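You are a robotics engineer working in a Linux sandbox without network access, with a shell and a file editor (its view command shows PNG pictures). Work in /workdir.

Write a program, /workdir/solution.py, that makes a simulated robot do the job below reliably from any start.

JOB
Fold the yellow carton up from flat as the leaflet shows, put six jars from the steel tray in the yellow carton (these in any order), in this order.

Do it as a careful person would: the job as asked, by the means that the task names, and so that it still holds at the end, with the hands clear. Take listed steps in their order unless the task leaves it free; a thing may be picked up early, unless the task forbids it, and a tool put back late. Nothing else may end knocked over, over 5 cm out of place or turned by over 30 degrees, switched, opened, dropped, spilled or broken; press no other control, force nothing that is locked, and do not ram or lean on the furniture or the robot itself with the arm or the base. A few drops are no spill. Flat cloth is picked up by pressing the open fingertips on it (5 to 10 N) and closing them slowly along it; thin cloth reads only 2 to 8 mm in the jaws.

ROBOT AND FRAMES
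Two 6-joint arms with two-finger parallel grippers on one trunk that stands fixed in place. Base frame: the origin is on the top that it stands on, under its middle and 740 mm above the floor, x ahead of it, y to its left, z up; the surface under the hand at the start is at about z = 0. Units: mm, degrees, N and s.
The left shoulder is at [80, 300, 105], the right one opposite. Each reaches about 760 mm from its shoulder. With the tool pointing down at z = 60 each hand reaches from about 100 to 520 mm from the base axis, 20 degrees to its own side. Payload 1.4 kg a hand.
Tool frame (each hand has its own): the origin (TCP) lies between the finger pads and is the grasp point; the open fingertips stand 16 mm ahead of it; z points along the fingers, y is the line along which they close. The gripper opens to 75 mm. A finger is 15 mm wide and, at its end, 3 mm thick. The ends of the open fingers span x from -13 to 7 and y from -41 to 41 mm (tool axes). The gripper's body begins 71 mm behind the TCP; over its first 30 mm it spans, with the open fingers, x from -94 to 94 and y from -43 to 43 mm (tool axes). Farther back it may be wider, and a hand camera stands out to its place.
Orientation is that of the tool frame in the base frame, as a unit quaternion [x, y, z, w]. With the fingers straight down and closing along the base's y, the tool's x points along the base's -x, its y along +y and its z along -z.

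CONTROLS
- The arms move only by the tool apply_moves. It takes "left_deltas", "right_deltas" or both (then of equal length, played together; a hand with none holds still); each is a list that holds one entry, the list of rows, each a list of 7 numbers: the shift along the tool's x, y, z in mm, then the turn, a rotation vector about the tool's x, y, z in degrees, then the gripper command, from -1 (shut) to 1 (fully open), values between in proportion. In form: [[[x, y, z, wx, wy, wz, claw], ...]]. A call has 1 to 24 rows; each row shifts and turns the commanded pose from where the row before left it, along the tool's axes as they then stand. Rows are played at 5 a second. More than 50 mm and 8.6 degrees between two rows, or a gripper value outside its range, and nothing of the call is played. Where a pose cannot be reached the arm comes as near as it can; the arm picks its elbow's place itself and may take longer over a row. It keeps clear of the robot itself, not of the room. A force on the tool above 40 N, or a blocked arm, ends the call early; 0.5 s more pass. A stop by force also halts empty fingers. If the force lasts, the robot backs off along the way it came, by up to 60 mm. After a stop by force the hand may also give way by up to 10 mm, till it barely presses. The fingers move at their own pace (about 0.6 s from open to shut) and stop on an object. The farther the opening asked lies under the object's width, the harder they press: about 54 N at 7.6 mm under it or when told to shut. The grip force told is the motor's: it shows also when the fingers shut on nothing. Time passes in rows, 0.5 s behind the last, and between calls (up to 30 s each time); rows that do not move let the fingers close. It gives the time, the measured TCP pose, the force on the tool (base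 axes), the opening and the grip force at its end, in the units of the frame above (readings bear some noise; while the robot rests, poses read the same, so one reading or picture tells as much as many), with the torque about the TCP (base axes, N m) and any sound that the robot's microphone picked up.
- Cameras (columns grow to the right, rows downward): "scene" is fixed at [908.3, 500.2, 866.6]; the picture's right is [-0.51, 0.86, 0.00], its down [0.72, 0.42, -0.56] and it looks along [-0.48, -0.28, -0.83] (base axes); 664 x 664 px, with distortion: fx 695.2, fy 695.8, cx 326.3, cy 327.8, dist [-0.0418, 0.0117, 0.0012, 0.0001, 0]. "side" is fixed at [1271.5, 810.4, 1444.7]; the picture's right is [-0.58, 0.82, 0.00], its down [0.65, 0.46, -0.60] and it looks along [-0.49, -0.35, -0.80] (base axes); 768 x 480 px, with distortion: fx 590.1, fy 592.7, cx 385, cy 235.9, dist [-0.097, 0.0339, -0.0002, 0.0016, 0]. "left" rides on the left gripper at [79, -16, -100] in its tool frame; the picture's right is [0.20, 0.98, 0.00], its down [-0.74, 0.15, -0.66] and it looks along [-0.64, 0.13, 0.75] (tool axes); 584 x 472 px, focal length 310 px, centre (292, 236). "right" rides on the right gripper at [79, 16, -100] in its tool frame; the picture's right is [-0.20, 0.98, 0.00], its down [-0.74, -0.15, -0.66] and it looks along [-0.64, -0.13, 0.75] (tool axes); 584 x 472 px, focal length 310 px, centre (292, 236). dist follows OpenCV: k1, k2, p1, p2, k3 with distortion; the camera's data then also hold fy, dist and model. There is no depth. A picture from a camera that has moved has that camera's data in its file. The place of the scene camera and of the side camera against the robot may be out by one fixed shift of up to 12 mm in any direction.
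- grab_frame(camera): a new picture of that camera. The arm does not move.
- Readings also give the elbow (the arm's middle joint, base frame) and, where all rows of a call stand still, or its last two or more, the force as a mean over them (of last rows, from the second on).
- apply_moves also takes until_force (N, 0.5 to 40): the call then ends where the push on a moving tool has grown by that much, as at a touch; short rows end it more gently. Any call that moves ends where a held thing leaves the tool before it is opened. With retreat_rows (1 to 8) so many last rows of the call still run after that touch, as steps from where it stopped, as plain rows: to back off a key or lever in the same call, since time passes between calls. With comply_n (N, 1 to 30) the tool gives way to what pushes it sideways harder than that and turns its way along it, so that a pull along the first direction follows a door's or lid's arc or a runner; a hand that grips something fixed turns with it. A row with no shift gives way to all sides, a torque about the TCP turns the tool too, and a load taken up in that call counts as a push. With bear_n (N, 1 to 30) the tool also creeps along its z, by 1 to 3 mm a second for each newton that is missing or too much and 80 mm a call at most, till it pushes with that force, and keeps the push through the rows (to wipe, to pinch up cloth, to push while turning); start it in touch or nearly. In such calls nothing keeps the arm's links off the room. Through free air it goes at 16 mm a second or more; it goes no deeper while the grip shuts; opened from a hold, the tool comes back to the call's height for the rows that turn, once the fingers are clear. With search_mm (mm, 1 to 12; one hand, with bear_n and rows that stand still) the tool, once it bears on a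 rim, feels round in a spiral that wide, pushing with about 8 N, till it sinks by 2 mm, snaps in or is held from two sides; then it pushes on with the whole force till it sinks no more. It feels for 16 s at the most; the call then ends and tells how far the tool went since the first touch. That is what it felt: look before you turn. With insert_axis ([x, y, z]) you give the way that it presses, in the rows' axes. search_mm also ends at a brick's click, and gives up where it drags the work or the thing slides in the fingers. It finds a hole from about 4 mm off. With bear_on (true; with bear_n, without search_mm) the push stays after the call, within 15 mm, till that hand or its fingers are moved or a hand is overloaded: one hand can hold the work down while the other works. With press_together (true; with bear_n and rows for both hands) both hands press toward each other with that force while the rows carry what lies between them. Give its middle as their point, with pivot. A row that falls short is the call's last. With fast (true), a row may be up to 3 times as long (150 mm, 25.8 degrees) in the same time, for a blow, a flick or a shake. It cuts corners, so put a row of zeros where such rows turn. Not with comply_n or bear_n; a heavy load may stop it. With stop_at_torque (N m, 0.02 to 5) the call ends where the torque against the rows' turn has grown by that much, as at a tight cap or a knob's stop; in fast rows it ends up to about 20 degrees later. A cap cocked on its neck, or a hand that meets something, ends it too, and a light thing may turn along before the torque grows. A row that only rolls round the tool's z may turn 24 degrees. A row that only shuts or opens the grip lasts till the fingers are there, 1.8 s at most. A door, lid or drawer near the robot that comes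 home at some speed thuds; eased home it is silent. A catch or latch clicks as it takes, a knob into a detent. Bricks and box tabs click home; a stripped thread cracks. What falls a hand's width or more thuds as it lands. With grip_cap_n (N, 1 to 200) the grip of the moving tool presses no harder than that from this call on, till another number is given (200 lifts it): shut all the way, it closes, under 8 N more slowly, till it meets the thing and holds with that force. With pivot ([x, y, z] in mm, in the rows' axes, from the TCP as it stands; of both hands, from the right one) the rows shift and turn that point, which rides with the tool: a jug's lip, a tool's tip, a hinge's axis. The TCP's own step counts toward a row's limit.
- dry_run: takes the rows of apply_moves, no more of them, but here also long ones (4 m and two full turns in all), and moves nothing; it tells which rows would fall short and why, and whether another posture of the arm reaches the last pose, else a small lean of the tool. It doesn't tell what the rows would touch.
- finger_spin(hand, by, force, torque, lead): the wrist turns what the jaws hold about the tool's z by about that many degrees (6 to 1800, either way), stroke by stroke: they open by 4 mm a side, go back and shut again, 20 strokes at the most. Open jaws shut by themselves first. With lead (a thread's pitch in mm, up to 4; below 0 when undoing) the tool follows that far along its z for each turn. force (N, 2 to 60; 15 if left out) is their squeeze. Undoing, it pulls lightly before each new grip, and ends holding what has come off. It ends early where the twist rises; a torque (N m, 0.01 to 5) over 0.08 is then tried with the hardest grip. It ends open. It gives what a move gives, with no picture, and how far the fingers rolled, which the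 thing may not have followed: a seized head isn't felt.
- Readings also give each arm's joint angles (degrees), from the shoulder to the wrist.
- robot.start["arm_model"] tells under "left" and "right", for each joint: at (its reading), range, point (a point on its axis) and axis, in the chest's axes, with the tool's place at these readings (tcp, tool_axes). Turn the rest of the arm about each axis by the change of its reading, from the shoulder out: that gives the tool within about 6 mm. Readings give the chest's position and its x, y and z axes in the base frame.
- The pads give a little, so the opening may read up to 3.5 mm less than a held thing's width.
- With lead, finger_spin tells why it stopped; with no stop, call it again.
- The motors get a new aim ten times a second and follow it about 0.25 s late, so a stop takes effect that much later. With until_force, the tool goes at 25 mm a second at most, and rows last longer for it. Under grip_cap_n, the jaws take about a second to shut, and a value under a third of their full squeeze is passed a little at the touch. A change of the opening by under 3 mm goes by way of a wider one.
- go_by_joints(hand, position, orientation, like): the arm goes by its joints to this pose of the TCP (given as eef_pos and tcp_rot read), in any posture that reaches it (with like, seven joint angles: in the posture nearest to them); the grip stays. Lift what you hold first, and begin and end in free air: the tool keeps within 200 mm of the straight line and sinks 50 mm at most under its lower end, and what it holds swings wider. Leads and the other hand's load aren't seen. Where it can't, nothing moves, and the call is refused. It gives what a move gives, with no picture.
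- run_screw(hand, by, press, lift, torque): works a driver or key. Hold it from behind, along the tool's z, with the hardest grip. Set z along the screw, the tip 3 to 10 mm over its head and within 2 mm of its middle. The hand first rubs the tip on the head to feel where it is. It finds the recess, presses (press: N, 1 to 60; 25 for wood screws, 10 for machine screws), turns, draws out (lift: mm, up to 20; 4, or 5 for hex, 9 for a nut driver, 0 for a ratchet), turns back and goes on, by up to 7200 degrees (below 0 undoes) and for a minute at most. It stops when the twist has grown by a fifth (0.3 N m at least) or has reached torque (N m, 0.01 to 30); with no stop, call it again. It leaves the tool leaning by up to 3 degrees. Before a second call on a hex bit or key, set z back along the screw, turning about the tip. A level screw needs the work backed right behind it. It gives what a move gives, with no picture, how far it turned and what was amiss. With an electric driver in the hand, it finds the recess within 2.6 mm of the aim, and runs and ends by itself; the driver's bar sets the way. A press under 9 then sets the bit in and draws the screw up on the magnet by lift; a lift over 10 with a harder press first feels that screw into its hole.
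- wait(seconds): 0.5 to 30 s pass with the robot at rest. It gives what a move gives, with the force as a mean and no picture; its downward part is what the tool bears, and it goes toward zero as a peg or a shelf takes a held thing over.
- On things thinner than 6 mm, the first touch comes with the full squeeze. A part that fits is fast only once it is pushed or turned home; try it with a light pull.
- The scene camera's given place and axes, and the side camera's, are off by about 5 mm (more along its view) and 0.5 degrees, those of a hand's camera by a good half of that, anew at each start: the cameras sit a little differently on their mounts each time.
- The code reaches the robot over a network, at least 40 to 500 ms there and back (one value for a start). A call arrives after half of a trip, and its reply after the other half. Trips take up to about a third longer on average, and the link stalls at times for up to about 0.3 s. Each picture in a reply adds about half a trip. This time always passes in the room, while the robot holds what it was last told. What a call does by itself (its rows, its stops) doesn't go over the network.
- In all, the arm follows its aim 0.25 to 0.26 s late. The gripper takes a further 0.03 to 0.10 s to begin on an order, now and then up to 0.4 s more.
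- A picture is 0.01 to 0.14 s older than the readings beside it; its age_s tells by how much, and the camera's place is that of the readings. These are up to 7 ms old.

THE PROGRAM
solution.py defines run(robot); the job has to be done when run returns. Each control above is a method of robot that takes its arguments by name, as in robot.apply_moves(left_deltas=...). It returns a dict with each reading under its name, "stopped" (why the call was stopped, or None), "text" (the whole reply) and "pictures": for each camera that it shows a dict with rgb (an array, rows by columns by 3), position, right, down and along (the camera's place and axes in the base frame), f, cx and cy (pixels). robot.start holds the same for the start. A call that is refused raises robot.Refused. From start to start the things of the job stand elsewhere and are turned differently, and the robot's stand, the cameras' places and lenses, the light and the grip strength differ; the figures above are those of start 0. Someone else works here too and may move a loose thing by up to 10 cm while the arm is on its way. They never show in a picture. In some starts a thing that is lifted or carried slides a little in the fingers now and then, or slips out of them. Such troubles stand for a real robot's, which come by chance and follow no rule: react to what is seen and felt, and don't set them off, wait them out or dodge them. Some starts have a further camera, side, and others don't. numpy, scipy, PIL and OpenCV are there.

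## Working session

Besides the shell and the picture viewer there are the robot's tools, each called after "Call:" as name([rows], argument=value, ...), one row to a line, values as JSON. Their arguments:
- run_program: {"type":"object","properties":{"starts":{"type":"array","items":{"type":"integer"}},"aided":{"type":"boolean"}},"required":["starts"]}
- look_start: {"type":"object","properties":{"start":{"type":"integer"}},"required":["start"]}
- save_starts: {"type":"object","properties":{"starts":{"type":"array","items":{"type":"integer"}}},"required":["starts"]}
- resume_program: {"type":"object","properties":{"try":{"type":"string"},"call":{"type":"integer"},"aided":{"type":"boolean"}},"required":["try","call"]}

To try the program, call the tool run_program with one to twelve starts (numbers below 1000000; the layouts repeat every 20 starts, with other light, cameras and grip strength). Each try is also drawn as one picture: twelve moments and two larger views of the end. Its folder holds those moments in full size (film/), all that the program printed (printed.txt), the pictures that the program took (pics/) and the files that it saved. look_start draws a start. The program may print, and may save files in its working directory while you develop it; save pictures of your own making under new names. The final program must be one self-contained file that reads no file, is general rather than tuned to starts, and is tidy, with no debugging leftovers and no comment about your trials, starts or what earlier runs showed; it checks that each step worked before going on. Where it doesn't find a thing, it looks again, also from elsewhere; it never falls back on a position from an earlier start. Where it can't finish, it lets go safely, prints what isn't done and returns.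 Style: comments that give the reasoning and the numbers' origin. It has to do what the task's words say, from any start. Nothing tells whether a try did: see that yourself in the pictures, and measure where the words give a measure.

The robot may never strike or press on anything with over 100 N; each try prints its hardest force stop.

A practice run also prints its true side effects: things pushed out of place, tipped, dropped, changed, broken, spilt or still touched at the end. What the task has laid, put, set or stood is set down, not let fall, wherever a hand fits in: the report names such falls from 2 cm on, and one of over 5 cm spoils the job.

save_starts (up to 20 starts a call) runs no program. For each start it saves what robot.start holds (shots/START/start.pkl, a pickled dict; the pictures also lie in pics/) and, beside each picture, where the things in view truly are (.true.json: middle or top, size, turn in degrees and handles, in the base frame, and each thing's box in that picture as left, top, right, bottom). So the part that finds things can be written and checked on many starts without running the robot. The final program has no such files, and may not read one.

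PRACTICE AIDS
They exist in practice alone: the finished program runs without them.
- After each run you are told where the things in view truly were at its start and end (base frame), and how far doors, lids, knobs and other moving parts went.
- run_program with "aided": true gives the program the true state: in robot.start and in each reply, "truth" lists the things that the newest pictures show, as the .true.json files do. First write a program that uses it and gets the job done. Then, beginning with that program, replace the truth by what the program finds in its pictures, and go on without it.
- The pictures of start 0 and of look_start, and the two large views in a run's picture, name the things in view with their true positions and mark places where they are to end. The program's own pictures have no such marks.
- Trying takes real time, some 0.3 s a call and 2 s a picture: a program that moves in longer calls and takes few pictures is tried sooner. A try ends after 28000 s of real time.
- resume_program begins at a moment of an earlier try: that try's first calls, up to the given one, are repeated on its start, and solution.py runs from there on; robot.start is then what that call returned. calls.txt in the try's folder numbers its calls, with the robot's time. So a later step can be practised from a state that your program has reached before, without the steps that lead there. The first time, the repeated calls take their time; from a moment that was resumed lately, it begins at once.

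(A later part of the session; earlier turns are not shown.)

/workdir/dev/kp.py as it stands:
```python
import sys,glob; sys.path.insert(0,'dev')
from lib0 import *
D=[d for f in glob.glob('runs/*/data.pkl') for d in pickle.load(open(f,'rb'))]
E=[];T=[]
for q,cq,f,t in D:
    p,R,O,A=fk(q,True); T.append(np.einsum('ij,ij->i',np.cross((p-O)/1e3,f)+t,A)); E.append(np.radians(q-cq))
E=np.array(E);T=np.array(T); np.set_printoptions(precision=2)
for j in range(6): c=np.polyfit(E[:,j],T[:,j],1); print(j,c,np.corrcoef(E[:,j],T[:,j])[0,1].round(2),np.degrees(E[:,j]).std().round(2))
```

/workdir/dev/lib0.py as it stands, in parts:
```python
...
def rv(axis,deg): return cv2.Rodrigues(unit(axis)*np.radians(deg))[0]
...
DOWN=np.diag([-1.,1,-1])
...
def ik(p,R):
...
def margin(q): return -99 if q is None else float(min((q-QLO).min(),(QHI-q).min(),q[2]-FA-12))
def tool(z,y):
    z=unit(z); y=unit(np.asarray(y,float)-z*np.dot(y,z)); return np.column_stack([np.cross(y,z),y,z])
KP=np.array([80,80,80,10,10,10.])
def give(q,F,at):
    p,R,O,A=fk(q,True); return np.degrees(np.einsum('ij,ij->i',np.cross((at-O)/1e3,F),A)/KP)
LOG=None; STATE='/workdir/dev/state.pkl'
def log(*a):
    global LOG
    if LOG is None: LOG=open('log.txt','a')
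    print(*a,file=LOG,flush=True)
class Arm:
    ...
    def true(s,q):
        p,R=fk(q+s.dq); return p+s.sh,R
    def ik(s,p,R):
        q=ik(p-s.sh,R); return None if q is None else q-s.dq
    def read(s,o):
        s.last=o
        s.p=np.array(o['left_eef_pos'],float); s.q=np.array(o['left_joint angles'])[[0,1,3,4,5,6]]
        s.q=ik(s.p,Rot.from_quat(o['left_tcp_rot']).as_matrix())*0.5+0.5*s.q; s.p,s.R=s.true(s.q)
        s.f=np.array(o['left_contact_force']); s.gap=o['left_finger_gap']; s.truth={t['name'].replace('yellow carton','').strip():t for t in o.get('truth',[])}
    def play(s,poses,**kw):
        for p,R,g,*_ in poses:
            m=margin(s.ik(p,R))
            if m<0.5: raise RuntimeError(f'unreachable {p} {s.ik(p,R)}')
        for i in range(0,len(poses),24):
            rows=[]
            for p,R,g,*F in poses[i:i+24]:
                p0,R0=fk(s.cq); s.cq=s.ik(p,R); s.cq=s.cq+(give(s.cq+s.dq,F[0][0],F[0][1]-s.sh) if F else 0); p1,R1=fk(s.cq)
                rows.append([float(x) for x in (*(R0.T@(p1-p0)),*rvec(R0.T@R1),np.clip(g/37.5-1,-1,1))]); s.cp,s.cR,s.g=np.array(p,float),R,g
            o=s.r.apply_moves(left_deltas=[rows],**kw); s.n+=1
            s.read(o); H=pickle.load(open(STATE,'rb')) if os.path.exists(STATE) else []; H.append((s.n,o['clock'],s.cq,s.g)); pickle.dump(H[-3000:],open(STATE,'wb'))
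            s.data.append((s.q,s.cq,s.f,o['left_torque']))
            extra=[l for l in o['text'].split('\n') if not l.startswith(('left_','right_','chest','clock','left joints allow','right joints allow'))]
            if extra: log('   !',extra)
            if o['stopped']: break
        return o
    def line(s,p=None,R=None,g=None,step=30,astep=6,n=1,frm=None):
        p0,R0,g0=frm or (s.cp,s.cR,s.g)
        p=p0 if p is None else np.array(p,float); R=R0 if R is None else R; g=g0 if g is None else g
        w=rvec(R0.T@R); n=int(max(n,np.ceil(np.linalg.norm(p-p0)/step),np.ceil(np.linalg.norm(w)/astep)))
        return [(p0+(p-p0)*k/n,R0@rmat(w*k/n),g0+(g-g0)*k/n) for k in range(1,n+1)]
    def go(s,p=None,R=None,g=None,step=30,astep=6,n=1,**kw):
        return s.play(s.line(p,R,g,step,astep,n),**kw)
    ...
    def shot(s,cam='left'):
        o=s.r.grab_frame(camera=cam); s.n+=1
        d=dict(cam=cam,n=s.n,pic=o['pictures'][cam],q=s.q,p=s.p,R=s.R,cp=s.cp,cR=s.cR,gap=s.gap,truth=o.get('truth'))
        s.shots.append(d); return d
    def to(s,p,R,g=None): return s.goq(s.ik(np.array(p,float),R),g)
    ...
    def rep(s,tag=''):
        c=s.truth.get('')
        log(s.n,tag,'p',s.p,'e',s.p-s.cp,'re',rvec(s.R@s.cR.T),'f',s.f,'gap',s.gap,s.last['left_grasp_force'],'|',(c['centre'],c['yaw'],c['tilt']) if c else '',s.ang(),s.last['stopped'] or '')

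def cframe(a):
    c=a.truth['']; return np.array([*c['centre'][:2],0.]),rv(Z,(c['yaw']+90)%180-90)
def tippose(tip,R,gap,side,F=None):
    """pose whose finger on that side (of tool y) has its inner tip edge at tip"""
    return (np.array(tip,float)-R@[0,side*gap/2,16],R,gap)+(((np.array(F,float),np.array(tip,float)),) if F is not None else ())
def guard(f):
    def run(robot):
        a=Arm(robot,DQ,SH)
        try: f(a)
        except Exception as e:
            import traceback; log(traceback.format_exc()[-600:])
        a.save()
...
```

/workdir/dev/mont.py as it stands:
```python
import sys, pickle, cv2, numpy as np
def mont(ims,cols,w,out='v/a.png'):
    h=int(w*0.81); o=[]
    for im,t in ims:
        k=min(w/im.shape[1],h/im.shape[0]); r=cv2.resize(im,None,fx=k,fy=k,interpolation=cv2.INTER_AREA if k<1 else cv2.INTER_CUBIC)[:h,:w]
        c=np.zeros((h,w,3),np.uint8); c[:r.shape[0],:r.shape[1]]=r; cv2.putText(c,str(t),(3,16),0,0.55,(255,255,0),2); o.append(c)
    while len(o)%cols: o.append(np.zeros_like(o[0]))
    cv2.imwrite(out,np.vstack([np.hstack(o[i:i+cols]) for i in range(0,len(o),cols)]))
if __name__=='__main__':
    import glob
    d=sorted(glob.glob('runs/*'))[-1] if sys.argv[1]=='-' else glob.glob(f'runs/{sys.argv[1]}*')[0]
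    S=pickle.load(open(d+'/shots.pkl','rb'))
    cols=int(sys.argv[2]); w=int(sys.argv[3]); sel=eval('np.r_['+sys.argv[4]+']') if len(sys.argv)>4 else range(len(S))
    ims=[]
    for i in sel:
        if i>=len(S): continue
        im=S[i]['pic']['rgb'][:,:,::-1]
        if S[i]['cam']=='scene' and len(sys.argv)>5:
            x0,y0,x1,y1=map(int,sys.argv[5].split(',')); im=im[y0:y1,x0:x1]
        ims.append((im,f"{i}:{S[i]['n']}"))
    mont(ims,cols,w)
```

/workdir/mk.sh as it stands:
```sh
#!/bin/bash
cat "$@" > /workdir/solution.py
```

```bash
cd /workdir; ./L; python3 dev/kp.py; python3 dev/mont.py - 3 400
```

```text
start n 0 [0. 0. 0.]
1 p [337.2 310. 43.6] e [2.2 -0.4 1.1] re [0.1 0.3 0.3] f [6.7 -0.6 -0.5] gap 74.9 0.0 | ([293, 197, 2.0], 179, 0) 
2 down p [334.8 310.1 19.2] e [-0.2 -0.3 1.7] re [0.2 0. 0.3] f [0.3 -0.3 1.2] gap 74.9 0.1 | ([293, 197, 2.0], 179, 0) 
3 press p [335.8 311.7 16.7] e [0.8 1.3 -0.8] re [0.7 -0.1 0.1] f [1.3 -0.1 13.2] gap 74.9 0.0 | ([293, 197, 2.0], 179, 0) 
4 pinch p [336.1 309.3 17.1] e [1.2 6.4 -0.7] re [0.9 -0.3 0. ] f [1.9 3. 12.2] gap 61.8 7.7 | ([293, 197, 2.0], 179, 0) 
6 ph5 p [336.1 308. 19.8] e [1.2 6.2 -0.4] re [0.7 -0.1 -0. ] f [0.4 2.2 11.1] gap 61.7 6.8 | ([293, 197, 2.0], 179, 0) fw=6 
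7 ph10 p [336.1 305.4 22.2] e [1.3 5. -0.1] re [1. -0.2 0. ] f [3.8 -0.2 10.3] gap 60.3 0.0 | ([293, 197, 2.0], 179, 0) 
8 ph20 p [335.8 302. 26.1] e [1.1 5. 0.2] re [0.7 -0.5 -0.1] f [-0.4 2.5 6.9] gap 59.7 0.1 | ([293, 197, 2.0], 179, 0) 
10 ph30 p [336. 297.7 29.1] e [1.3 4.7 0.1] re [0.7 -0.3 0. ] f [-3.6 4.3 8.3] gap 57.8 0.0 | ([293, 198, 2.0], 179, 0) 
11 ph40 p [335.4 293.1 31.8] e [0.8 4.7 0.4] re [0.9 -0.5 -0.1] f [-3. 2.7 8.5] gap 56.1 0.0 | ([293, 198, 2.0], 179, 0) 
13 ph50 p [335.2 288. 33.5] e [0.7 4.6 0.5] re [0.9 -0.1 -0.3] f [-1.6 3.6 8.7] gap 54.9 0.2 | ([293, 198, 2.0], 179, 0) 
14 ph60 p [335.1 282.6 34.1] e [0.6 4.4 0.4] re [0.6 -0.2 -0.1] f [-2.2 5.5 8.7] gap 52.3 0.0 | ([293, 198, 2.0], 179, 0) 
17 open p [334.7 288.8 45. ] e [0.2 3.5 3.4] re [2. 0.1 -1. ] f [-4.1 4.9 -0.5] gap 74.7 0.0 | ([293, 198, 2.0], 179, 0) 
Traceback (most recent call last):
 File "solution.py", line 111, in run
 try: f(a)
 ~^^^
 File "solution.py", line 132, in run
 a.go(a.cp+[0,0,60]); a.rep('up')
 ~~~~^^^^^^^^^^^^^^^
 File "solution.py", line 84, in go
 return s.play(s.line(p,R,g,step,astep,n),**kw)
 ~~~~~~^^^^^^^^^^^^^^^^^^^^^^^^^^^^^^^^^
 File "solution.py", line 65, in play
 if m<0.5: raise RuntimeError(f'unreachable {p} {s.ik(p,R)}')
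 ^^^^^^^^^^^^^^^^^^^^^^^^^^^^^^^^^^^^^^^^^^^^^^^^^^
RuntimeError: unreachable [334.5 285.2 101.7] [23.3 27.5 90.4 88.2 133.6 28.7]

0 [37.7  -0.42] 0.38 0.32
1 [58.05 -0.4 ] 0.83 0.99
2 [130.24   0.9 ] 0.92 0.58
3 [21.44 -0.45] 0.69 1.65
4 [10.25  0.03] 0.94 2.43
5 [ 9.8  -0.03] 0.97 0.91
```

View /workdir/v/a.png

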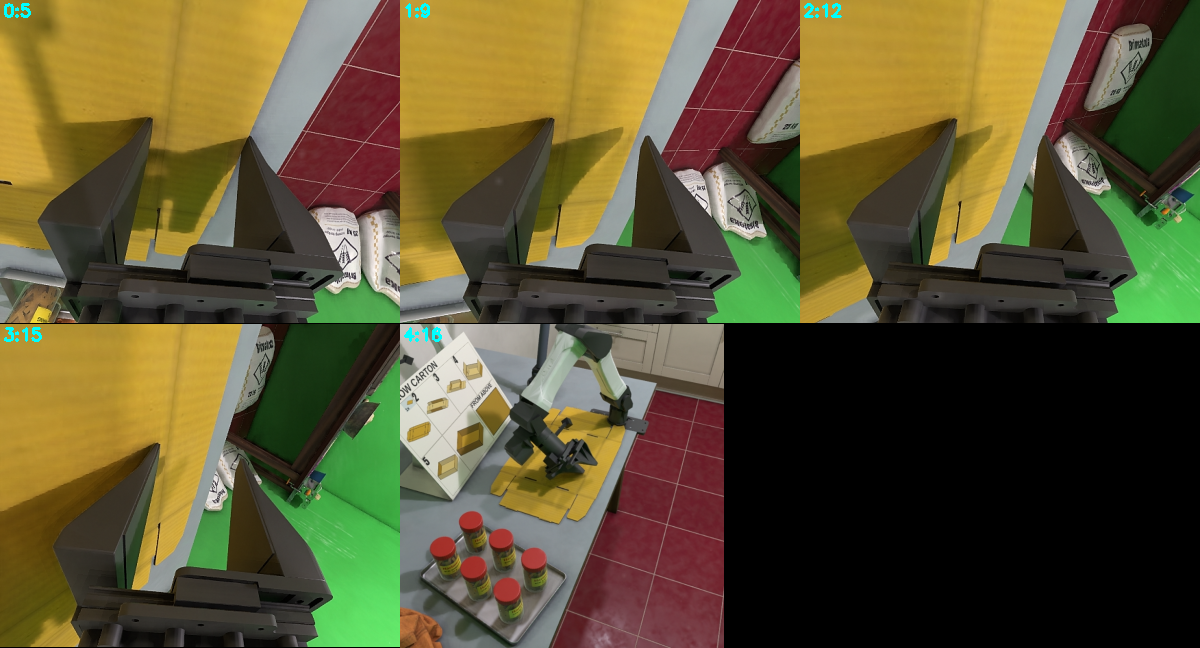

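```bash
cd /workdir; sed -i 's/KP=np.array(\[80,80,80,10,10,10.\])/KP=np.array([80,80,80,20,10,10.])/' dev/lib0.py; cat > dev/e.py <<'EOF'
@guard
def run(a):
    C,CR=cframe(a); U,V=CR[:,0],CR[:,1]
    R=CR@DOWN; A=C+CR@[0,0,3]
    a.to(*tippose(A+25*Z,R,0,-1))
    a.go(*tippose(A,R,0,-1),step=8)
    a.play([tippose(A+[k*5,k*6,0],R,0,-1,[0,0,-3]) for k in range(11)]); a.rep('drag')
    a.go(a.p+[0,0,80],g=75); a.rep()
    C,CR=cframe(a); U,V=CR[:,0],CR[:,1]
    H=C+CR@[30,91.5,1.5]
    def hold(ph,g,r=22):
        R=rv(U,ph-90)@CR@DOWN; return (H-R[:,2]*r,R,g)
    p,R,g=hold(45,75)
    a.to(p+[0,45,60],R,75); a.go(p+[0,45,-5]); a.go(p,step=8); a.rep('under'); a.shot(); a.shot('scene')
    a.go(g=0,n=8); a.rep('closed'); a.shot(); a.shot('scene')
    cur=45
    for top in (45,70,100,125,148):
        a.play([hold(ph,0) for ph in np.linspace(cur,top,int(abs(top-cur)/5)+2)]); a.rep(f'top{top}'); log('   T',np.array(a.last['left_torque'])*100)
        if top==148: a.shot(); a.shot('scene')
        cur=top
        back=max(45,top-45)
        if top>45:
            for b in (top-15,top-30,top-45):
                if b<45: continue
                a.play([hold(ph,0) for ph in np.linspace(cur,b,4)]); a.rep(f' back{b}'); log('   T',np.array(a.last['left_torque'])*100); cur=b
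    a.go(g=60,n=4); a.rep('open'); a.go(a.cp+[0,0,70]); a.rep('up')
    for t in (2,10,30): a.read(a.r.wait(seconds=t)); a.rep('wait')
    a.shot('scene')
EOF
./mk.sh dev/lib0.py dev/e.py
```

```text
(no output)
```

Call:
run_program(starts=[8], aided=true)

```text
start 8: the program ran to its end; ended at 7 s after 4 calls; force stops 0; side effects: none; picture: runs/006_start8/film.png
truly, at the start (base frame, mm): yellow carton middle [293.0, 197.0, 2.0], turned 179.0 degrees; jar middle [710.0, 294.0, 54.0], turned 161.0 degrees; yellow carton inside top [293.0, 193.0, 3.0], turned 179.0 degrees; jar middle [794.0, 275.0, 54.0], turned 178.0 degrees; jar middle [755.0, 104.0, 54.0], turned 153.0 degrees; jar middle [691.0, 208.0, 54.0], turned 170.0 degrees; jar middle [775.0, 189.0, 54.0], turned -174.0 degrees; jar middle [671.0, 123.0, 54.0], turned 175.0 degrees; yellow carton left front ear middle [464.0, 311.0, 2.0], turned to 0.0 degrees (shut 90.0, open 0.0); yellow carton front wall middle [295.0, 315.0, 2.0], turned to 0.0 degrees (shut 90.0, open 0.0); yellow carton left outer wall middle [450.0, 194.0, 2.0], turned to 0.0 degrees (shut 90.0, open 0.0); yellow carton left wall top middle [480.0, 194.0, 2.0], turned to 0.0 degrees (shut 90.0, open 0.0); leaflet middle [362.0, -116.0, 133.0], turned -178.0 degrees; yellow carton left inner wall middle [510.0, 193.0, 2.0], turned to 0.0 degrees (shut 90.0, open 0.0); yellow carton left back ear middle [460.0, 77.0, 2.0], turned to 0.0 degrees (shut 90.0, open 0.0); yellow carton back wall middle [291.0, 79.0, 2.0], turned to 0.0 degrees (shut 90.0, open 0.0)
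truly, at the end (base frame, mm): yellow carton middle [308.0, 218.0, 2.0], turned 179.0 degrees; jar middle [710.0, 294.0, 54.0], turned 161.0 degrees; yellow carton inside top [308.0, 214.0, 3.0], turned 179.0 degrees; jar middle [794.0, 275.0, 54.0], turned 178.0 degrees; jar middle [755.0, 104.0, 54.0], turned 153.0 degrees; jar middle [691.0, 208.0, 54.0], turned 170.0 degrees; jar middle [775.0, 189.0, 54.0], turned -174.0 degrees; jar middle [671.0, 123.0, 54.0], turned 175.0 degrees; yellow carton front wall middle [309.0, 337.0, 2.0], turned to 0.0 degrees (shut 90.0, open 0.0); yellow carton left outer wall middle [466.0, 217.0, 2.0], turned to 0.0 degrees (shut 90.0, open 0.0); yellow carton back wall middle [307.0, 100.0, 2.0], turned to 0.0 degrees (shut 90.0, open 0.0); yellow carton left wall top middle [495.0, 217.0, 2.0], turned to -0.0 degrees (shut 90.0, open 0.0); yellow carton left front ear middle [478.0, 333.0, 2.0], turned to 0.0 degrees (shut 90.0, open 0.0); leaflet middle [362.0, -116.0, 133.0], turned -178.0 degrees; yellow carton right outer wall middle [151.0, 220.0, 2.0], turned to 0.0 degrees (shut 90.0, open 0.0); yellow carton left inner wall middle [525.0, 216.0, 2.0], turned to -0.0 degrees (shut 90.0, open 0.0)
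truly, parts that move: yellow carton left front ear turns from 90 (shut) to 0 (open) degrees: 0 at the start, 0 to 0 on the way, 0 at the end; yellow carton front wall turns from 90 (shut) to 0 (open) degrees: 0 at the start, 0 to 0 on the way, 0 at the end; yellow carton left outer wall turns from 90 (shut) to 0 (open) degrees: 0 at the start, 0 to 0 on the way, 0 at the end; yellow carton left wall top turns from 90 (shut) to 0 (open) degrees: 0 at the start, 0 to 0 on the way, -0 at the end; yellow carton left inner wall turns from 90 (shut) to 0 (open) degrees: 0 at the start, 0 to 0 on the way, -0 at the end; yellow carton left back ear turns from 90 (shut) to 0 (open) degrees: 0 at the start, 0 to 0 on the way, 0 at the end; yellow carton back wall turns from 90 (shut) to 0 (open) degrees: 0 at the start, 0 to 0 on the way, 0 at the end; yellow carton right outer wall turns from 90 (shut) to 0 (open) degrees: 0 at the start, 0 to 0 on the way, 0 at the end
```

```bash
cd /workdir; ./L; python3 dev/mont.py - 4 360 0:7 200,60,600,420
```

```text
start n 0 [0. 0. 0.]
3 drag p [333.7 252.6 18.9] e [-9.3 -4.4 -0.1] re [-1. 2.1 0.2] f [-0.2 -1.1 1.8] gap 0.0 41.8 | ([308, 217, 2.0], 179, 0) 
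4 p [333.4 250.4 95.4] e [-0.4 -2.2 -3.5] re [-0.6 0.8 -0.1] f [-1.1 0.5 -3. ] gap 74.6 0.1 | ([308, 218, 2.0], 179, 0) 
(); a.shot('scene')
 ~~~~^^^^^^^^^^^^^^^^^^
 File "solution.py", line 95, in to
 def to(s,p,R,g=None): return s.goq(s.ik(np.array(p,float),R),g)
 ~~~~~^^^^^^^^^^^^^^^^^^^^^^^^^^^^^
 File "solution.py", line 90, in goq
 return s.play([(p,R,g) for p,R in P[1:]])
 ~~~~~~^^^^^^^^^^^^^^^^^^^^^^^^^^^^
 File "solution.py", line 65, in play
 if m<0.5: raise RuntimeError(f'unreachable {p} {s.ik(p,R)}')
 ^^^^^^^^^^^^^^^^^^^^^^^^^^^^^^^^^^^^^^^^^^^^^^^^^^
RuntimeError: unreachable [338. 351. 79.] [-23.6 32.7 83.9 89.2 57.5 -35.5]
Traceback (most recent call last):
  File "/workdir/dev/mont.py", line 21, in <module>
    mont(ims,cols,w)
    ~~~~^^^^^^^^^^^^
  File "/workdir/dev/mont.py", line 8, in mont
    cv2.imwrite(out,np.vstack([np.hstack(o[i:i+cols]) for i in range(0,len(o),cols)]))
                    ~~~~~~~~~^^^^^^^^^^^^^^^^^^^^^^^^^^^^^^^^^^^^^^^^^^^^^^^^^^^^^^^^
ValueError: need at least one array to concatenate
```

View /workdir/v/a.png

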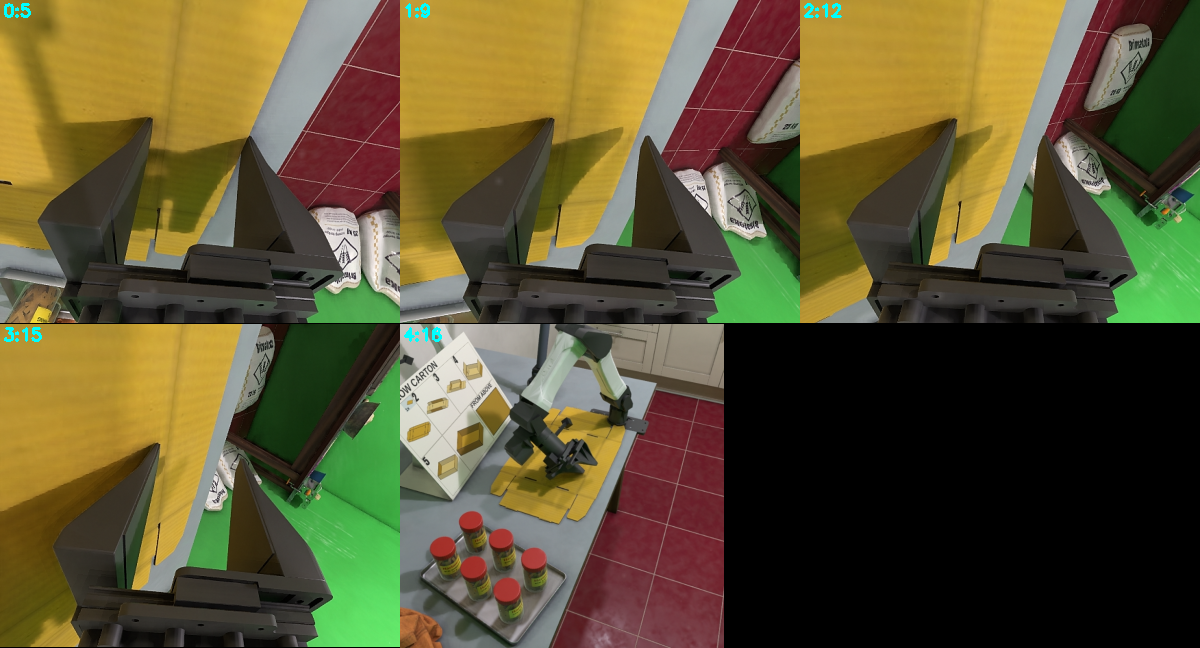

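```bash
cd /workdir; cat > dev/mock.py <<'EOF'
import sys,os,pickle,json,numpy as np
from scipy.spatial.transform import Rotation as Rot
os.makedirs('/tmp/mock',exist_ok=True); os.chdir('/tmp/mock')
if os.path.exists('log.txt'): os.remove('log.txt')
src=open('/workdir/solution.py').read().replace('/workdir/dev/state.pkl','/tmp/mock/state.pkl'); G={}; exec(compile(src,'solution.py','exec'),G)
st=int(sys.argv[1]); d=pickle.load(open(f'/workdir/shots/{st}/start.pkl','rb')); d['truth']=json.load(open(f'/workdir/shots/{st}/pics/000_scene.true.json'))['things']
if len(sys.argv)>2:
    x,y,w=map(float,sys.argv[2].split(','))
    for t in d['truth']:
        if t['name']=='yellow carton': t['centre']=[x,y,2]; t['yaw']=w
class R:
    start=d
    def __init__(s): s.p=np.array(d['left_eef_pos']); s.R=Rot.from_quat(d['left_tcp_rot']).as_matrix(); s.o=dict(d); s.o['text']=''
    def apply_moves(s,left_deltas,**k):
        for r in left_deltas[0]:
            if np.linalg.norm(r[:3])>50 or np.linalg.norm(r[3:6])>(8.6 if np.linalg.norm(r[:5])>1e-3 else 24): raise RuntimeError(f'row too long {np.round(r,1)}')
            s.p=s.p+s.R@r[:3]; s.R=s.R@G['rmat'](r[3:6])
        q=G['ik'](s.p,s.R); s.o=dict(s.o); s.o.update({'left_eef_pos':s.p,'left_tcp_rot':Rot.from_matrix(s.R).as_quat(),'left_joint angles':np.insert(q,2,0),'left_finger_gap':(r[6]+1)*37.5}); return s.o
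    def wait(s,seconds): return s.o
    def grab_frame(s,camera): return s.o
G['run'](R())
t=open('log.txt').read(); print('MOCK',t[t.find('FAIL'):] if 'FAIL' in t else 'ok')
EOF
python3 - <<'EOF'
s=open('/workdir/dev/lib0.py').read()
s=s.replace("import traceback; log(traceback.format_exc()[-600:])","import traceback; log('FAIL',[(f.name,f.line[:70]) for f in traceback.extract_tb(e.__traceback__)[1:3]],repr(e))")
open('/workdir/dev/lib0.py','w').write(s)
s=open('/workdir/dev/e.py').read()
s=s.replace("R=rv(U,ph-90)@CR@DOWN;","R=rv(U,ph-90)@CR@rv(Y,-20)@DOWN;").replace("a.play([tippose(A+[k*5,k*6,0],R,0,-1,[0,0,-3]) for k in range(11)])","a.play([tippose(A,R,0,-1,[0,0,-6])]*2+[tippose(A+[k*2.5,k*3.1,0],R,0,-1,[1.2,1.5,-6]) for k in range(21)])")
open('/workdir/dev/e.py','w').write(s)
EOF
./mk.sh dev/lib0.py dev/e.py; python3 dev/mock.py 8 343,257,179
```

```text
MOCK ok
```

Call:
run_program(starts=[8], aided=true)

```text
start 8: the program ran to its end; ended at 121 s after 35 calls; force stops 0; side effects: none; picture: runs/007_start8/film.png
truly, at the start (base frame, mm): yellow carton middle [293.0, 197.0, 2.0], turned 179.0 degrees; jar middle [710.0, 294.0, 54.0], turned 161.0 degrees; yellow carton inside top [293.0, 193.0, 3.0], turned 179.0 degrees; jar middle [794.0, 275.0, 54.0], turned 178.0 degrees; jar middle [755.0, 104.0, 54.0], turned 153.0 degrees; jar middle [691.0, 208.0, 54.0], turned 170.0 degrees; jar middle [775.0, 189.0, 54.0], turned -174.0 degrees; jar middle [671.0, 123.0, 54.0], turned 175.0 degrees; yellow carton left front ear middle [464.0, 311.0, 2.0], turned to 0.0 degrees (shut 90.0, open 0.0); yellow carton front wall middle [295.0, 315.0, 2.0], turned to 0.0 degrees (shut 90.0, open 0.0); yellow carton left outer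 wall middle [450.0, 194.0, 2.0], turned to 0.0 degrees (shut 90.0, open 0.0); yellow carton left wall top middle [480.0, 194.0, 2.0], turned to 0.0 degrees (shut 90.0, open 0.0); leaflet middle [362.0, -116.0, 133.0], turned -178.0 degrees; yellow carton left inner wall middle [510.0, 193.0, 2.0], turned to 0.0 degrees (shut 90.0, open 0.0); yellow carton left back ear middle [460.0, 77.0, 2.0], turned to 0.0 degrees (shut 90.0, open 0.0); yellow carton back wall middle [291.0, 79.0, 2.0], turned to 0.0 degrees (shut 90.0, open 0.0)
truly, at the end (base frame, mm): yellow carton middle [331.0, 224.0, 2.0], turned -176.0 degrees; jar middle [710.0, 294.0, 54.0], turned 161.0 degrees; yellow carton inside top [332.0, 220.0, 3.0], turned -176.0 degrees; jar middle [794.0, 275.0, 54.0], turned 178.0 degrees; jar middle [755.0, 104.0, 54.0], turned 153.0 degrees; jar middle [691.0, 208.0, 54.0], turned 170.0 degrees; jar middle [775.0, 189.0, 54.0], turned -174.0 degrees; jar middle [671.0, 123.0, 54.0], turned 175.0 degrees; yellow carton front wall middle [325.0, 322.0, 27.0], turned to 76.4 degrees (shut 90.0, open 0.0); yellow carton left front ear middle [494.0, 334.0, 26.0], turned to -2.1 degrees (shut 90.0, open 0.0); yellow carton right front ear middle [156.0, 312.0, 26.0], turned to -2.2 degrees (shut 90.0, open 0.0); yellow carton left outer wall middle [489.0, 235.0, 2.0], turned to 0.0 degrees (shut 90.0, open 0.0); leaflet middle [362.0, -116.0, 133.0], turned -178.0 degrees; yellow carton right outer wall middle [174.0, 214.0, 2.0], turned to 0.0 degrees (shut 90.0, open 0.0); yellow carton left wall top middle [518.0, 237.0, 2.0], turned to 0.0 degrees (shut 90.0, open 0.0); yellow carton back wall middle [339.0, 106.0, 2.0], turned to 0.2 degrees (shut 90.0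, open 0.0)
truly, parts that move: yellow carton left front ear turns from 90 (shut) to 0 (open) degrees: 0 at the start, -9.5 to 0.1 on the way, -2.1 at the end; yellow carton front wall turns from 90 (shut) to 0 (open) degrees: 0 at the start, 0 to 142.4 on the way, 76.4 at the end; yellow carton left outer wall turns from 90 (shut) to 0 (open) degrees: 0 at the start, 0 to 0.5 on the way, 0 at the end; yellow carton left wall top turns from 90 (shut) to 0 (open) degrees: 0 at the start, -0.1 to 0 on the way, 0 at the end; yellow carton left inner wall turns from 90 (shut) to 0 (open) degrees: 0 at the start, 0 to 0 on the way, -0 at the end; yellow carton left back ear turns from 90 (shut) to 0 (open) degrees: 0 at the start, 0 to 0 on the way, 0 at the end; yellow carton back wall turns from 90 (shut) to 0 (open) degrees: 0 at the start, 0 to 0.2 on the way, 0.2 at the end; yellow carton right outer wall turns from 90 (shut) to 0 (open) degrees: 0 at the start, 0 to 0.2 on the way, 0 at the end
```

```bash
cd /workdir; ./L; rm v/a.png; python3 dev/mont.py - 4 360 0:7 200,60,600,420
```

```text
start n 0 [0. 0. 0.]
3 drag p [332.7 257.7 18.7] e [-10.3 -1.3 -0.3] re [0.3 2.3 -0.1] f [-3.1 -0.2 3.5] gap 0.0 41.8 | ([311, 225, 2.0], 180, 0) 
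4 p [333.6 257.4 94.5] e [0.9 -0.3 -4.1] re [-0.1 0.3 -0.1] f [-4.6 -0.4 -2.7] gap 74.6 0.1 | ([311, 225, 2.0], 180, 0) 
7 under p [336.3 350.1 6.9] e [2.8 19. -9.3] re [4.8 -0.6 0.3] f [2. 8.5 -2. ] gap 75.0 2.2 | ([311, 225, 2.0], 180, 0) 
10 closed p [336.7 357.8 -0.6] e [3.2 26.7 -16.7] re [5.8 -0.7 1.4] f [-1.8 11.9 -7.5] gap 51.6 55.2 | ([312, 229, 2.0], -180, 0) 
13 top45 p [336.7 357.8 -0.6] e [3.2 26.7 -16.7] re [5.8 -0.7 1.4] f [-1.1 11.4 -8. ] gap 51.6 55.1 | ([312, 229, 2.0], -180, 0) 
 T [-209. -13. -15.]
14 top70 p [353.4 323.4 48.7] e [19.9 -0.2 27.8] re [-2.5 -6.2 0.3] f [-1.5 4.8 12.5] gap 2.1 55.0 | ([324, 212, 2.0], 177, 0) fw=65 
 T [-42. -27. -17.]
15 back55 p [353.1 327. 41.4] e [19.6 -1.4 23. ] re [-2.9 -5.4 1.3] f [-0.1 0.5 9.2] gap 2.1 54.6 | ([323, 204, 2.0], 177, 0) fw=51 
 T [-24. -10. 16.]
16 top100 p [353.2 292.8 52.6] e [19.7 -20.1 30.8] re [-5.2 -6.1 -2.8] f [-3.4 -3. 20.7] gap 2.2 55.3 | ([324, 204, 2.0], 177, 0) fw=93 
 T [-51. 15. -31.]
17 back85 p [353.6 304.5 53. ] e [20.2 -13.8 30.9] re [-3.5 -6.4 -1.4] f [-4.7 -1.9 16.4] gap 2.1 55.6 | ([324, 204, 2.0], 177, 0) fw=80 
 T [-30. -4. -9.]
18 back70 p [353.7 317.3 48.6] e [20.3 -6.3 27.7] re [-3.3 -6.1 0. ] f [-1.7 -1.4 9.5] gap 2.1 55.3 | ([324, 204, 2.0], 177, 0) fw=65 
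 T [-20. -7. 2.]
19 back55 p [353.7 326.7 42.1] e [20.2 -1.6 23.7] re [-2.5 -5.6 1.3] f [-1.5 -0.4 8. ] gap 2.1 55.1 | ([324, 204, 2.0], 177, 0) fw=51 
 T [-15. -8. 15.]
20 top125 p [359.3 298.8 43.9] e [25.8 -5.8 25.5] re [0.7 -6.9 -1. ] f [0.5 -3. 11.1] gap 2.1 54.7 | ([339, 236, 2.0], -177, 0) fw=126 
 T [-12. -25. -22.]
21 back110 p [359.5 309.4 49.9] e [26. 0. 29.] re [1.7 -7.8 0.3] f [-3. -5.1 13.7] gap 2.1 54.8 | ([339, 236, 2.0], -177, 0) fw=112 
 T [4. -15. 18.]
22 back95 p [359.3 322.1 53.5] e [25.8 7.4 31.4] re [2.4 -8. 2.1] f [-1. -1.3 16.2] gap 2.0 55.0 | ([339, 237, 2.0], -177, 0) fw=97 
 T [6. -5. 31.]
23 back80 p [360.2 332.7 53.4] e [26.8 12.6 31.5] re [2.9 -7.8 3.1] f [-4.9 2.1 16.8] gap 2.0 55.3 | ([340, 235, 2.0], -178, 0) fw=83 
 T [4. 13. 28.]
24 top148 p [352.1 297.3 33.7] e [18.6 -1.6 21.2] re [1.4 -5.5 -1. ] f [2. 3.4 7.9] gap 3.7 55.2 | ([334, 247, 2.0], -174, 0) fw=142 lfe=-8 rfe=-8 
 T [-66. -1. -24.]
27 back133 p [350. 303. 37.1] e [16.5 0.6 20.5] re [3. -5.9 -0.1] f [3.2 -6.9 6.8] gap 1.9 55.1 | ([332, 247, 2.0], -174, 0) fw=136 lfe=-5 rfe=-5 
 T [14. -22. 12.]
28 back118 p [351.2 313.8 45.7] e [17.7 7. 26. ] re [3.9 -6.3 1.4] f [-1.2 -2.3 9.7] gap 2.4 54.6 | ([333, 249, 2.0], -174, 0) fw=122 lfe=-2 rfe=-2 
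 T [21. -25. 25.]
29 back103 p [352. 325.6 51.1] e [18.6 13.8 29.5] re [5. -6.5 2.9] f [-3.2 -1.5 15.1] gap 2.4 55.1 | ([334, 250, 2.0], -175, 0) fw=108 lfe=-2 rfe=-2 
 T [25. -19. 37.]
30 open p [338.8 317.3 27.3] e [5.3 5.4 5.7] re [2.2 -1.4 0.5] f [0.4 1.2 2.5] gap 60.2 0.1 | ([331, 224, 2.0], -176, 0) fw=76 lfe=-2 rfe=-2 
31 up p [332.5 313.5 88.7] e [-0.9 1.7 -2.9] re [0.8 0.3 0.2] f [-1.6 -0.1 -2.7] gap 60.3 0.1 | ([331, 224, 2.0], -176, 0) fw=76 lfe=-2 rfe=-2 
31 wait p [332.6 313.5 88.7] e [-0.9 1.6 -2.9] re [0.8 0.3 0.2] f [-0.2 -0.4 -1.5] gap 60.3 0.0 | ([331, 224, 2.0], -176, 0) fw=76 lfe=-2 rfe=-2 
31 wait p [333. 313.4 89.1] e [-0.5 1.6 -2.5] re [0.8 0.2 0.2] f [0.2 0.6 -1.3] gap 60.3 0.1 | ([331, 224, 2.0], -176, 0) fw=76 lfe=-2 rfe=-2 
31 wait p [333.4 313.2 89.9] e [-0.1 1.3 -1.7] re [0.7 0.1 0.1] f [0. -0.8 -0.7] gap 60.3 0.0 | ([331, 224, 2.0], -176, 0) fw=76 lfe=-2 rfe=-2 
```

View /workdir/v/a.png

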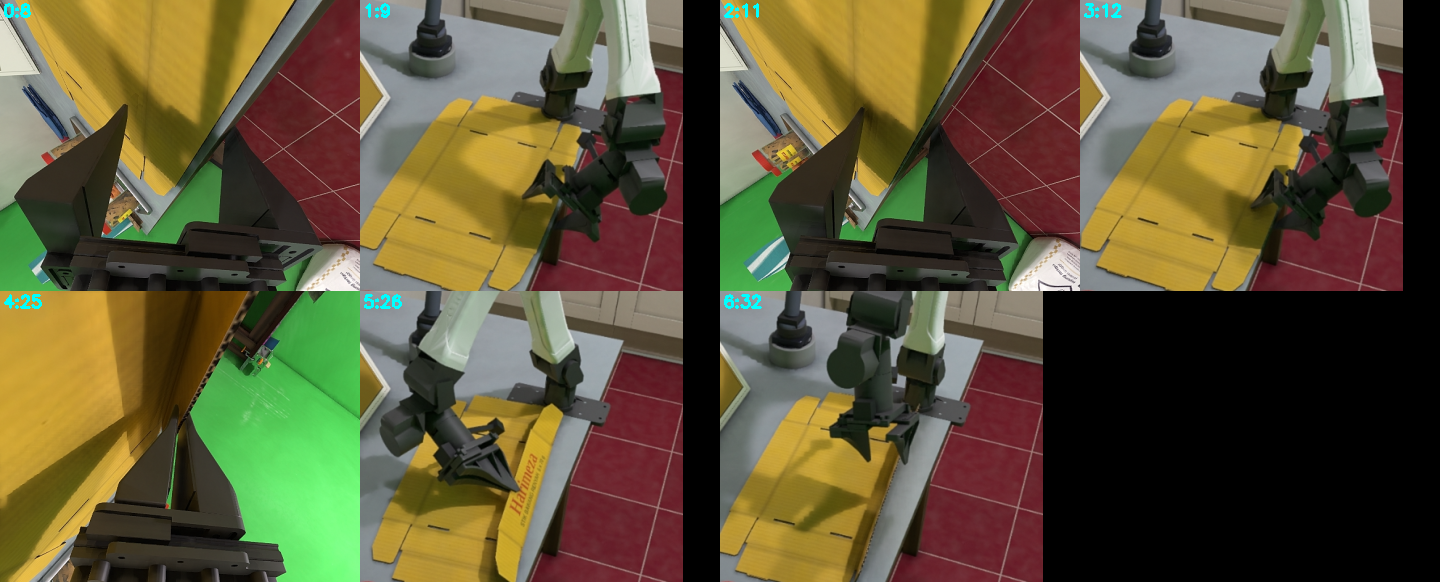

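```bash
cd /workdir; cat >> dev/lib0.py <<'EOF'
def c_(d): return np.cos(np.radians(d))
def s_(d): return np.sin(np.radians(d))
def nearest_tool(a,p,z,y):
    best=None
    for sg in (1,-1):
        R=tool(z,sg*np.asarray(y)); q=a.ik(p,R)
        if margin(q)>1 and (best is None or abs(q[5])<best[0]): best=(abs(q[5]),sg)
    return best[1]
def pick_sign(a,fn,angles):
    """fn(angle,sign,pitch)->(p,R); best sign and pitch for the joint margins"""
    best=max(((min(min(margin(a.ik(*fn(t,sg,pi)[:2])) for t in angles),8)-abs(pi)*0.02,sg,pi) for sg in (1,-1) for pi in range(-40,41,10)))
    log('   sign',best); return best[1:]
EOF
cat > dev/e.py <<'EOF'
def wall_hold(C,CR,s,u,r):
    def f(ph,sg,pi):
        d=CR@[0,s*c_(ph),s_(ph)]; n=CR@[0,-s*s_(ph),c_(ph)]; z=-d*c_(pi)+CR[:,0]*s_(pi)
        return C+CR@[u,s*91.5,1.5]+d*r-16*z,tool(z,sg*n)
    return f
def ear_hold(C,CR,s,e,ph,h,r):
    def f(ps,sg,pi):
        d=CR@[0,s*c_(ph),s_(ph)]; n=CR@[0,-s*s_(ph),c_(ph)]; U=e*CR[:,0]
        de=U*c_(ps)+n*s_(ps); ne=n*c_(ps)-U*s_(ps); z=-d*c_(pi)+de*s_(pi)
        return C+CR@[e*127.3,s*91.5,1.5]+d*h+de*r-16*z,tool(z,sg*ne)
    return f
def bend(a,f,a0,top,back,F=None,hold=0,pic=False):
    sg,pi=pick_sign(a,f,np.linspace(min(a0,back),top,5))
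    p,R=f(a0,sg,pi); a.to(p-R[:,2]*50,R,36); a.go(p,step=15); a.go(g=0,n=3); 
    P=lambda t:(*f(t,sg,pi),0)+(((np.array(F),f(t,sg,pi)[0]),) if F else ())
    a.play([P(t) for t in np.linspace(a0,top,int(abs(top-a0)/6)+2)]); a.rep(f'top{top}')
    if pic: a.shot('scene')
    if hold: a.read(a.r.wait(seconds=hold))
    a.play([P(t) for t in np.linspace(top,back,int(abs(top-back)/6)+2)])
    a.go(g=50,n=3); a.go(a.cp-a.cR[:,2]*55); a.rep('   rest')
@guard
def run(a):
    for top,hold in ((125,0),(150,0),(150,20),(160,0)):
        C,CR=cframe(a); ph=a.truth['front wall']['now']
        bend(a,wall_hold(C,CR,1,30,30),ph,top,90,[0,0,-2],hold,top==160)
    for top,back in ((30,10),(60,25),(90,45),(120,60),(150,80),(172,90)):
        C,CR=cframe(a); ph=a.truth['front wall']['now']; ps=a.truth['left front ear']['now']
        bend(a,ear_hold(C,CR,1,1,ph+4,30,50),ps,top,back,[0,0,-2],0,top in(90,172))
    a.shot('scene')
EOF
./mk.sh dev/lib0.py dev/e.py; python3 - <<'EOF'
s=open('/workdir/dev/mock.py').read()
s=s.replace("class R:","""for kv in sys.argv[3:]:
    k,v=kv.split('=')
    for t in d['truth']:
        if ''.join(w[0] for w in t['name'].split()[2:])==k: t['now']=float(v)
class R:""")
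open('/workdir/dev/mock.py','w').write(s)
EOF
python3 dev/mock.py 8 331,224,-176 fw=80; grep sign /tmp/mock/log.txt
```

```text
MOCK FAIL [('run', 'bend(a,ear_hold(C,CR,1,1,ph+4,30,50),ps,top,back,[0,0,-2],0,top in(90,'), ('bend', 'a.play([P(t) for t in np.linspace(a0,top,int(abs(top-a0)/6)+2)]); a.re')] RuntimeError('unreachable [430.6 286.7  51.3] [   1.4   25.3   89.7   71.7   74.8 -118.4]')

   sign (8.0, -1, 0)
   sign (7.8, -1, 10)
   sign (7.8, -1, 10)
   sign (7.6, -1, 20)
   sign (7.8, -1, 10)
   sign (7.8, -1, 10)
   sign (7.8, -1, 10)
   sign (-0.5947833100508546, -1, 10)
```

```bash
cd /workdir; sed -i 's/((30,10),(60,25),(90,45),(120,60),(150,80),(172,90))/((30,10),(60,25),(90,45),(112,60),(145,80),(172,90))/; s/,30,50),ps,top/,30,50),max(ps,68) if top>118 else ps,top/' dev/e.py; ./mk.sh dev/lib0.py dev/e.py; python3 dev/mock.py 8 331,224,-176 fw=80
```

```text
MOCK ok
```

Call:
resume_program(try="runs/007_start8", call=31, aided=true)

```text
start 8: the program ran to its end; ended at 226 s after 75 calls; force stops 0; side effects: none; picture: runs/008_start8/film.png
truly, at the start (base frame, mm): yellow carton middle [293.0, 197.0, 2.0], turned 179.0 degrees; jar middle [710.0, 294.0, 54.0], turned 161.0 degrees; yellow carton inside top [293.0, 193.0, 3.0], turned 179.0 degrees; jar middle [794.0, 275.0, 54.0], turned 178.0 degrees; jar middle [755.0, 104.0, 54.0], turned 153.0 degrees; jar middle [691.0, 208.0, 54.0], turned 170.0 degrees; jar middle [775.0, 189.0, 54.0], turned -174.0 degrees; jar middle [671.0, 123.0, 54.0], turned 175.0 degrees; yellow carton left front ear middle [464.0, 311.0, 2.0], turned to 0.0 degrees (shut 90.0, open 0.0); yellow carton front wall middle [295.0, 315.0, 2.0], turned to 0.0 degrees (shut 90.0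, open 0.0); yellow carton left outer wall middle [450.0, 194.0, 2.0], turned to 0.0 degrees (shut 90.0, open 0.0); yellow carton left wall top middle [480.0, 194.0, 2.0], turned to 0.0 degrees (shut 90.0, open 0.0); leaflet middle [362.0, -116.0, 133.0], turned -178.0 degrees; yellow carton left inner wall middle [510.0, 193.0, 2.0], turned to 0.0 degrees (shut 90.0, open 0.0); yellow carton left back ear middle [460.0, 77.0, 2.0], turned to 0.0 degrees (shut 90.0, open 0.0); yellow carton back wall middle [291.0, 79.0, 2.0], turned to 0.0 degrees (shut 90.0, open 0.0)
truly, at the end (base frame, mm): yellow carton middle [304.0, 203.0, 2.0], turned 170.0 degrees; jar middle [710.0, 294.0, 54.0], turned 161.0 degrees; yellow carton inside top [304.0, 199.0, 3.0], turned 170.0 degrees; jar middle [794.0, 275.0, 54.0], turned 178.0 degrees; jar middle [755.0, 104.0, 54.0], turned 153.0 degrees; jar middle [691.0, 208.0, 54.0], turned 170.0 degrees; jar middle [775.0, 189.0, 54.0], turned -174.0 degrees; jar middle [671.0, 123.0, 54.0], turned 175.0 degrees; yellow carton left front ear middle [471.0, 237.0, 28.0], turned to 42.9 degrees (shut 90.0, open 0.0); yellow carton left outer wall middle [459.0, 174.0, 2.0], turned to 0.0 degrees (shut 90.0, open 0.0); yellow carton left wall top middle [489.0, 169.0, 2.0], turned to 0.4 degrees (shut 90.0, open 0.0); yellow carton left inner wall middle [517.0, 163.0, 2.0], turned to 0.1 degrees (shut 90.0, open 0.0); yellow carton front wall middle [321.0, 294.0, 28.0], turned to 87.2 degrees (shut 90.0, open 0.0); yellow carton left back ear middle [449.0, 57.0, 3.0], turned to 0.9 degrees (shut 90.0, open 0.0); leaflet middle [362.0, -116.0, 133.0], turned -178.0 degrees; yellow carton back wall middle [283.0, 86.0, 2.0], turned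 to 1.1 degrees (shut 90.0, open 0.0)
truly, parts that move: yellow carton left front ear turns from 90 (shut) to 0 (open) degrees: 0 at the start, -23.7 to 111 on the way, 42.9 at the end; yellow carton front wall turns from 90 (shut) to 0 (open) degrees: 0 at the start, 0 to 147.5 on the way, 87.2 at the end; yellow carton left outer wall turns from 90 (shut) to 0 (open) degrees: 0 at the start, 0 to 1.2 on the way, 0 at the end; yellow carton left wall top turns from 90 (shut) to 0 (open) degrees: 0 at the start, 0 to 0.4 on the way, 0.4 at the end; yellow carton left inner wall turns from 90 (shut) to 0 (open) degrees: 0 at the start, 0 to 0.1 on the way, 0.1 at the end; yellow carton left back ear turns from 90 (shut) to 0 (open) degrees: 0 at the start, 0 to 1.1 on the way, 0.9 at the end; yellow carton back wall turns from 90 (shut) to 0 (open) degrees: 0 at the start, 0 to 2.2 on the way, 1.1 at the end; yellow carton right outer wall turns from 90 (shut) to 0 (open) degrees: 0 at the start, 0 to 0.2 on the way, 0.1 at the end
```

```bash
cd /workdir; ./L | grep -v sign; rm v/a.png; python3 dev/mont.py - 4 360 0:7 200,60,600,420
```

```text
start n 0 [0. 0. 0.]
4 top125 p [357.2 273.8 43.6] e [-0.5 -4.3 4.4] re [-1.4 -0.3 -0.3] f [-7.3 4.2 2.1] gap 2.2 54.4 | ([329, 209, 2.0], -178, 0) fw=123 lfe=-1 rfe=-1 
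7 rest p [355.8 302.7 101.7] e [-1. -1.8 -0.8] re [-0.6 0.2 -0.4] f [1.3 0.7 -2.1] gap 49.5 0.1 | ([328, 209, 2.0], -178, 0) fw=76 lfe=-1 rfe=-1 
11 top150 p [353.6 256.8 34.6] e [0.2 -5. 10.3] re [-2.5 -0.9 0.6] f [-2.3 1.2 5. ] gap 3.4 54.7 | ([331, 203, 3.0], -178, 1) fw=142 lfe=-7 bw=1 rfe=-7 
14 rest p [342.8 299.4 100.9] e [0.3 -1.6 -0.5] re [-0.5 0.4 -0.3] f [-2.3 -0.1 -2.9] gap 49.8 0.0 | ([331, 205, 2.0], -178, 0) fw=79 lfe=-1 rfe=-1 bw=1 
18 top150 p [353.5 254.1 34.1] e [-0.2 -4.2 10.1] re [-2.2 -1. 0.5] f [-3.4 2.9 5.6] gap 3.5 54.7 | ([334, 202, 3.0], -178, 1) fw=142 lfe=-7 bw=1 rfe=-7 
21 rest p [332.8 294.2 97.8] e [-0.7 -2.4 -0.5] re [-0.4 0. -0.4] f [-1.7 0.9 -3.9] gap 49.9 0.2 | ([333, 203, 2.0], -179, 0) fw=87 lfe=-11 rfe=-11 
25 top160 p [355.9 248.7 32.3] e [-0.8 -3.9 15.4] re [-2. -1. 0.4] f [0.6 1.6 7.1] gap 5.0 55.6 | ([334, 198, 5.0], -179, 2) fw=147 lfe=-21 bw=2 rfe=-21 
29 rest p [335.2 291.3 99.6] e [-1.9 -3.3 1.4] re [-0.6 -0. -0.3] f [-1.8 -0.1 -1.9] gap 49.6 0.1 | ([332, 198, 2.0], -180, 0) fw=88 lfe=-11 rfe=-11 bw=1 
33 top30 p [500.1 260.3 51.7] e [-0.1 -4. 5.2] re [-1. -0.6 0.2] f [7.1 -1.6 5.3] gap 1.9 54.9 | ([332, 196, 2.0], 179, 0) lfe=28 fw=91 
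36 rest p [495.7 276.4 99.3] e [-0.7 -3. -1.9] re [-0.6 0.3 -0.6] f [1.5 -0.4 -2. ] gap 49.9 0.1 | ([331, 196, 2.0], 179, 0) lfe=10 fw=88 
40 top60 p [484.5 239.4 49. ] e [1.7 -2.9 3.3] re [-0.5 -0.4 0.9] f [2. -0.1 3. ] gap 1.9 55.2 | ([327, 201, 2.0], 175, 0) lfe=55 fw=92 bw=1 
43 rest p [493.1 260.3 98.1] e [-0.6 -4.8 -2.6] re [-0.7 0.3 -0.4] f [-2.6 -0.8 -1.9] gap 50.1 0.1 | ([324, 199, 2.0], 175, 0) lfe=22 fw=88 
47 top90 p [455.3 226.7 48.5] e [0.8 -3.7 3. ] re [-0.8 -0.3 0.3] f [6.3 -1.6 1.2] gap 2.1 55.1 | ([319, 206, 2.0], 171, 0) lfe=85 fw=91 bw=1 
51 rest p [481.5 241.9 99.8] e [-1.2 -4.7 -0.6] re [-0.6 0.3 -0.3] f [-7.6 1.3 -3.9] gap 49.9 0.1 | ([316, 204, 2.0], 171, 0) lfe=42 fw=88 bw=1 
55 top112 p [428.1 228.6 48.3] e [-3.3 -3.7 2.8] re [0. 0.4 0.3] f [6.9 -1.5 3.6] gap 2.1 55.4 | ([312, 204, 4.0], 170, 1) lfe=111 low=1 fw=91 lbe=1 bw=1 
58 rest p [466.7 231.4 99.6] e [-2.3 -4.1 -0.5] re [-0.2 0.3 -0. ] f [0.3 -1.3 -2.5] gap 49.6 0.1 | ([311, 205, 2.0], 170, 0) lfe=56 fw=88 lbe=1 bw=1 
62 top145 p [404.3 243.6 43.3] e [-2.4 -6.5 -3.1] re [-0.3 0.8 -0.4] f [-5.1 1. -2.6] gap 0.0 37.0 | ([302, 202, 2.0], 170, 0) lfe=52 fw=88 lbe=1 bw=1 
65 rest p [451.1 215.2 100. ] e [-0.4 -3.8 -0.5] re [-0.6 0.5 -0.4] f [-2.2 0.1 -3.2] gap 50.7 0.0 | ([304, 203, 2.0], 170, 0) lfe=43 fw=87 lbe=1 bw=1 
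69 top172 p [394. 265.1 43.9] e [-1.1 -6.7 -3.4] re [-0.4 0.9 -0.1] f [2.2 -1. 0.1] gap 0.1 37.3 | ([304, 203, 2.0], 170, 0) fw=87 lfe=43 bw=1 lbe=1 
73 rest p [436.1 215. 100.3] e [-0.1 -4.7 -1.1] re [-0.6 0.4 -0.1] f [-1.5 1.5 -2.4] gap 49.5 0.0 | ([304, 203, 2.0], 170, 0) lfe=43 fw=87 lbe=1 bw=1 
```

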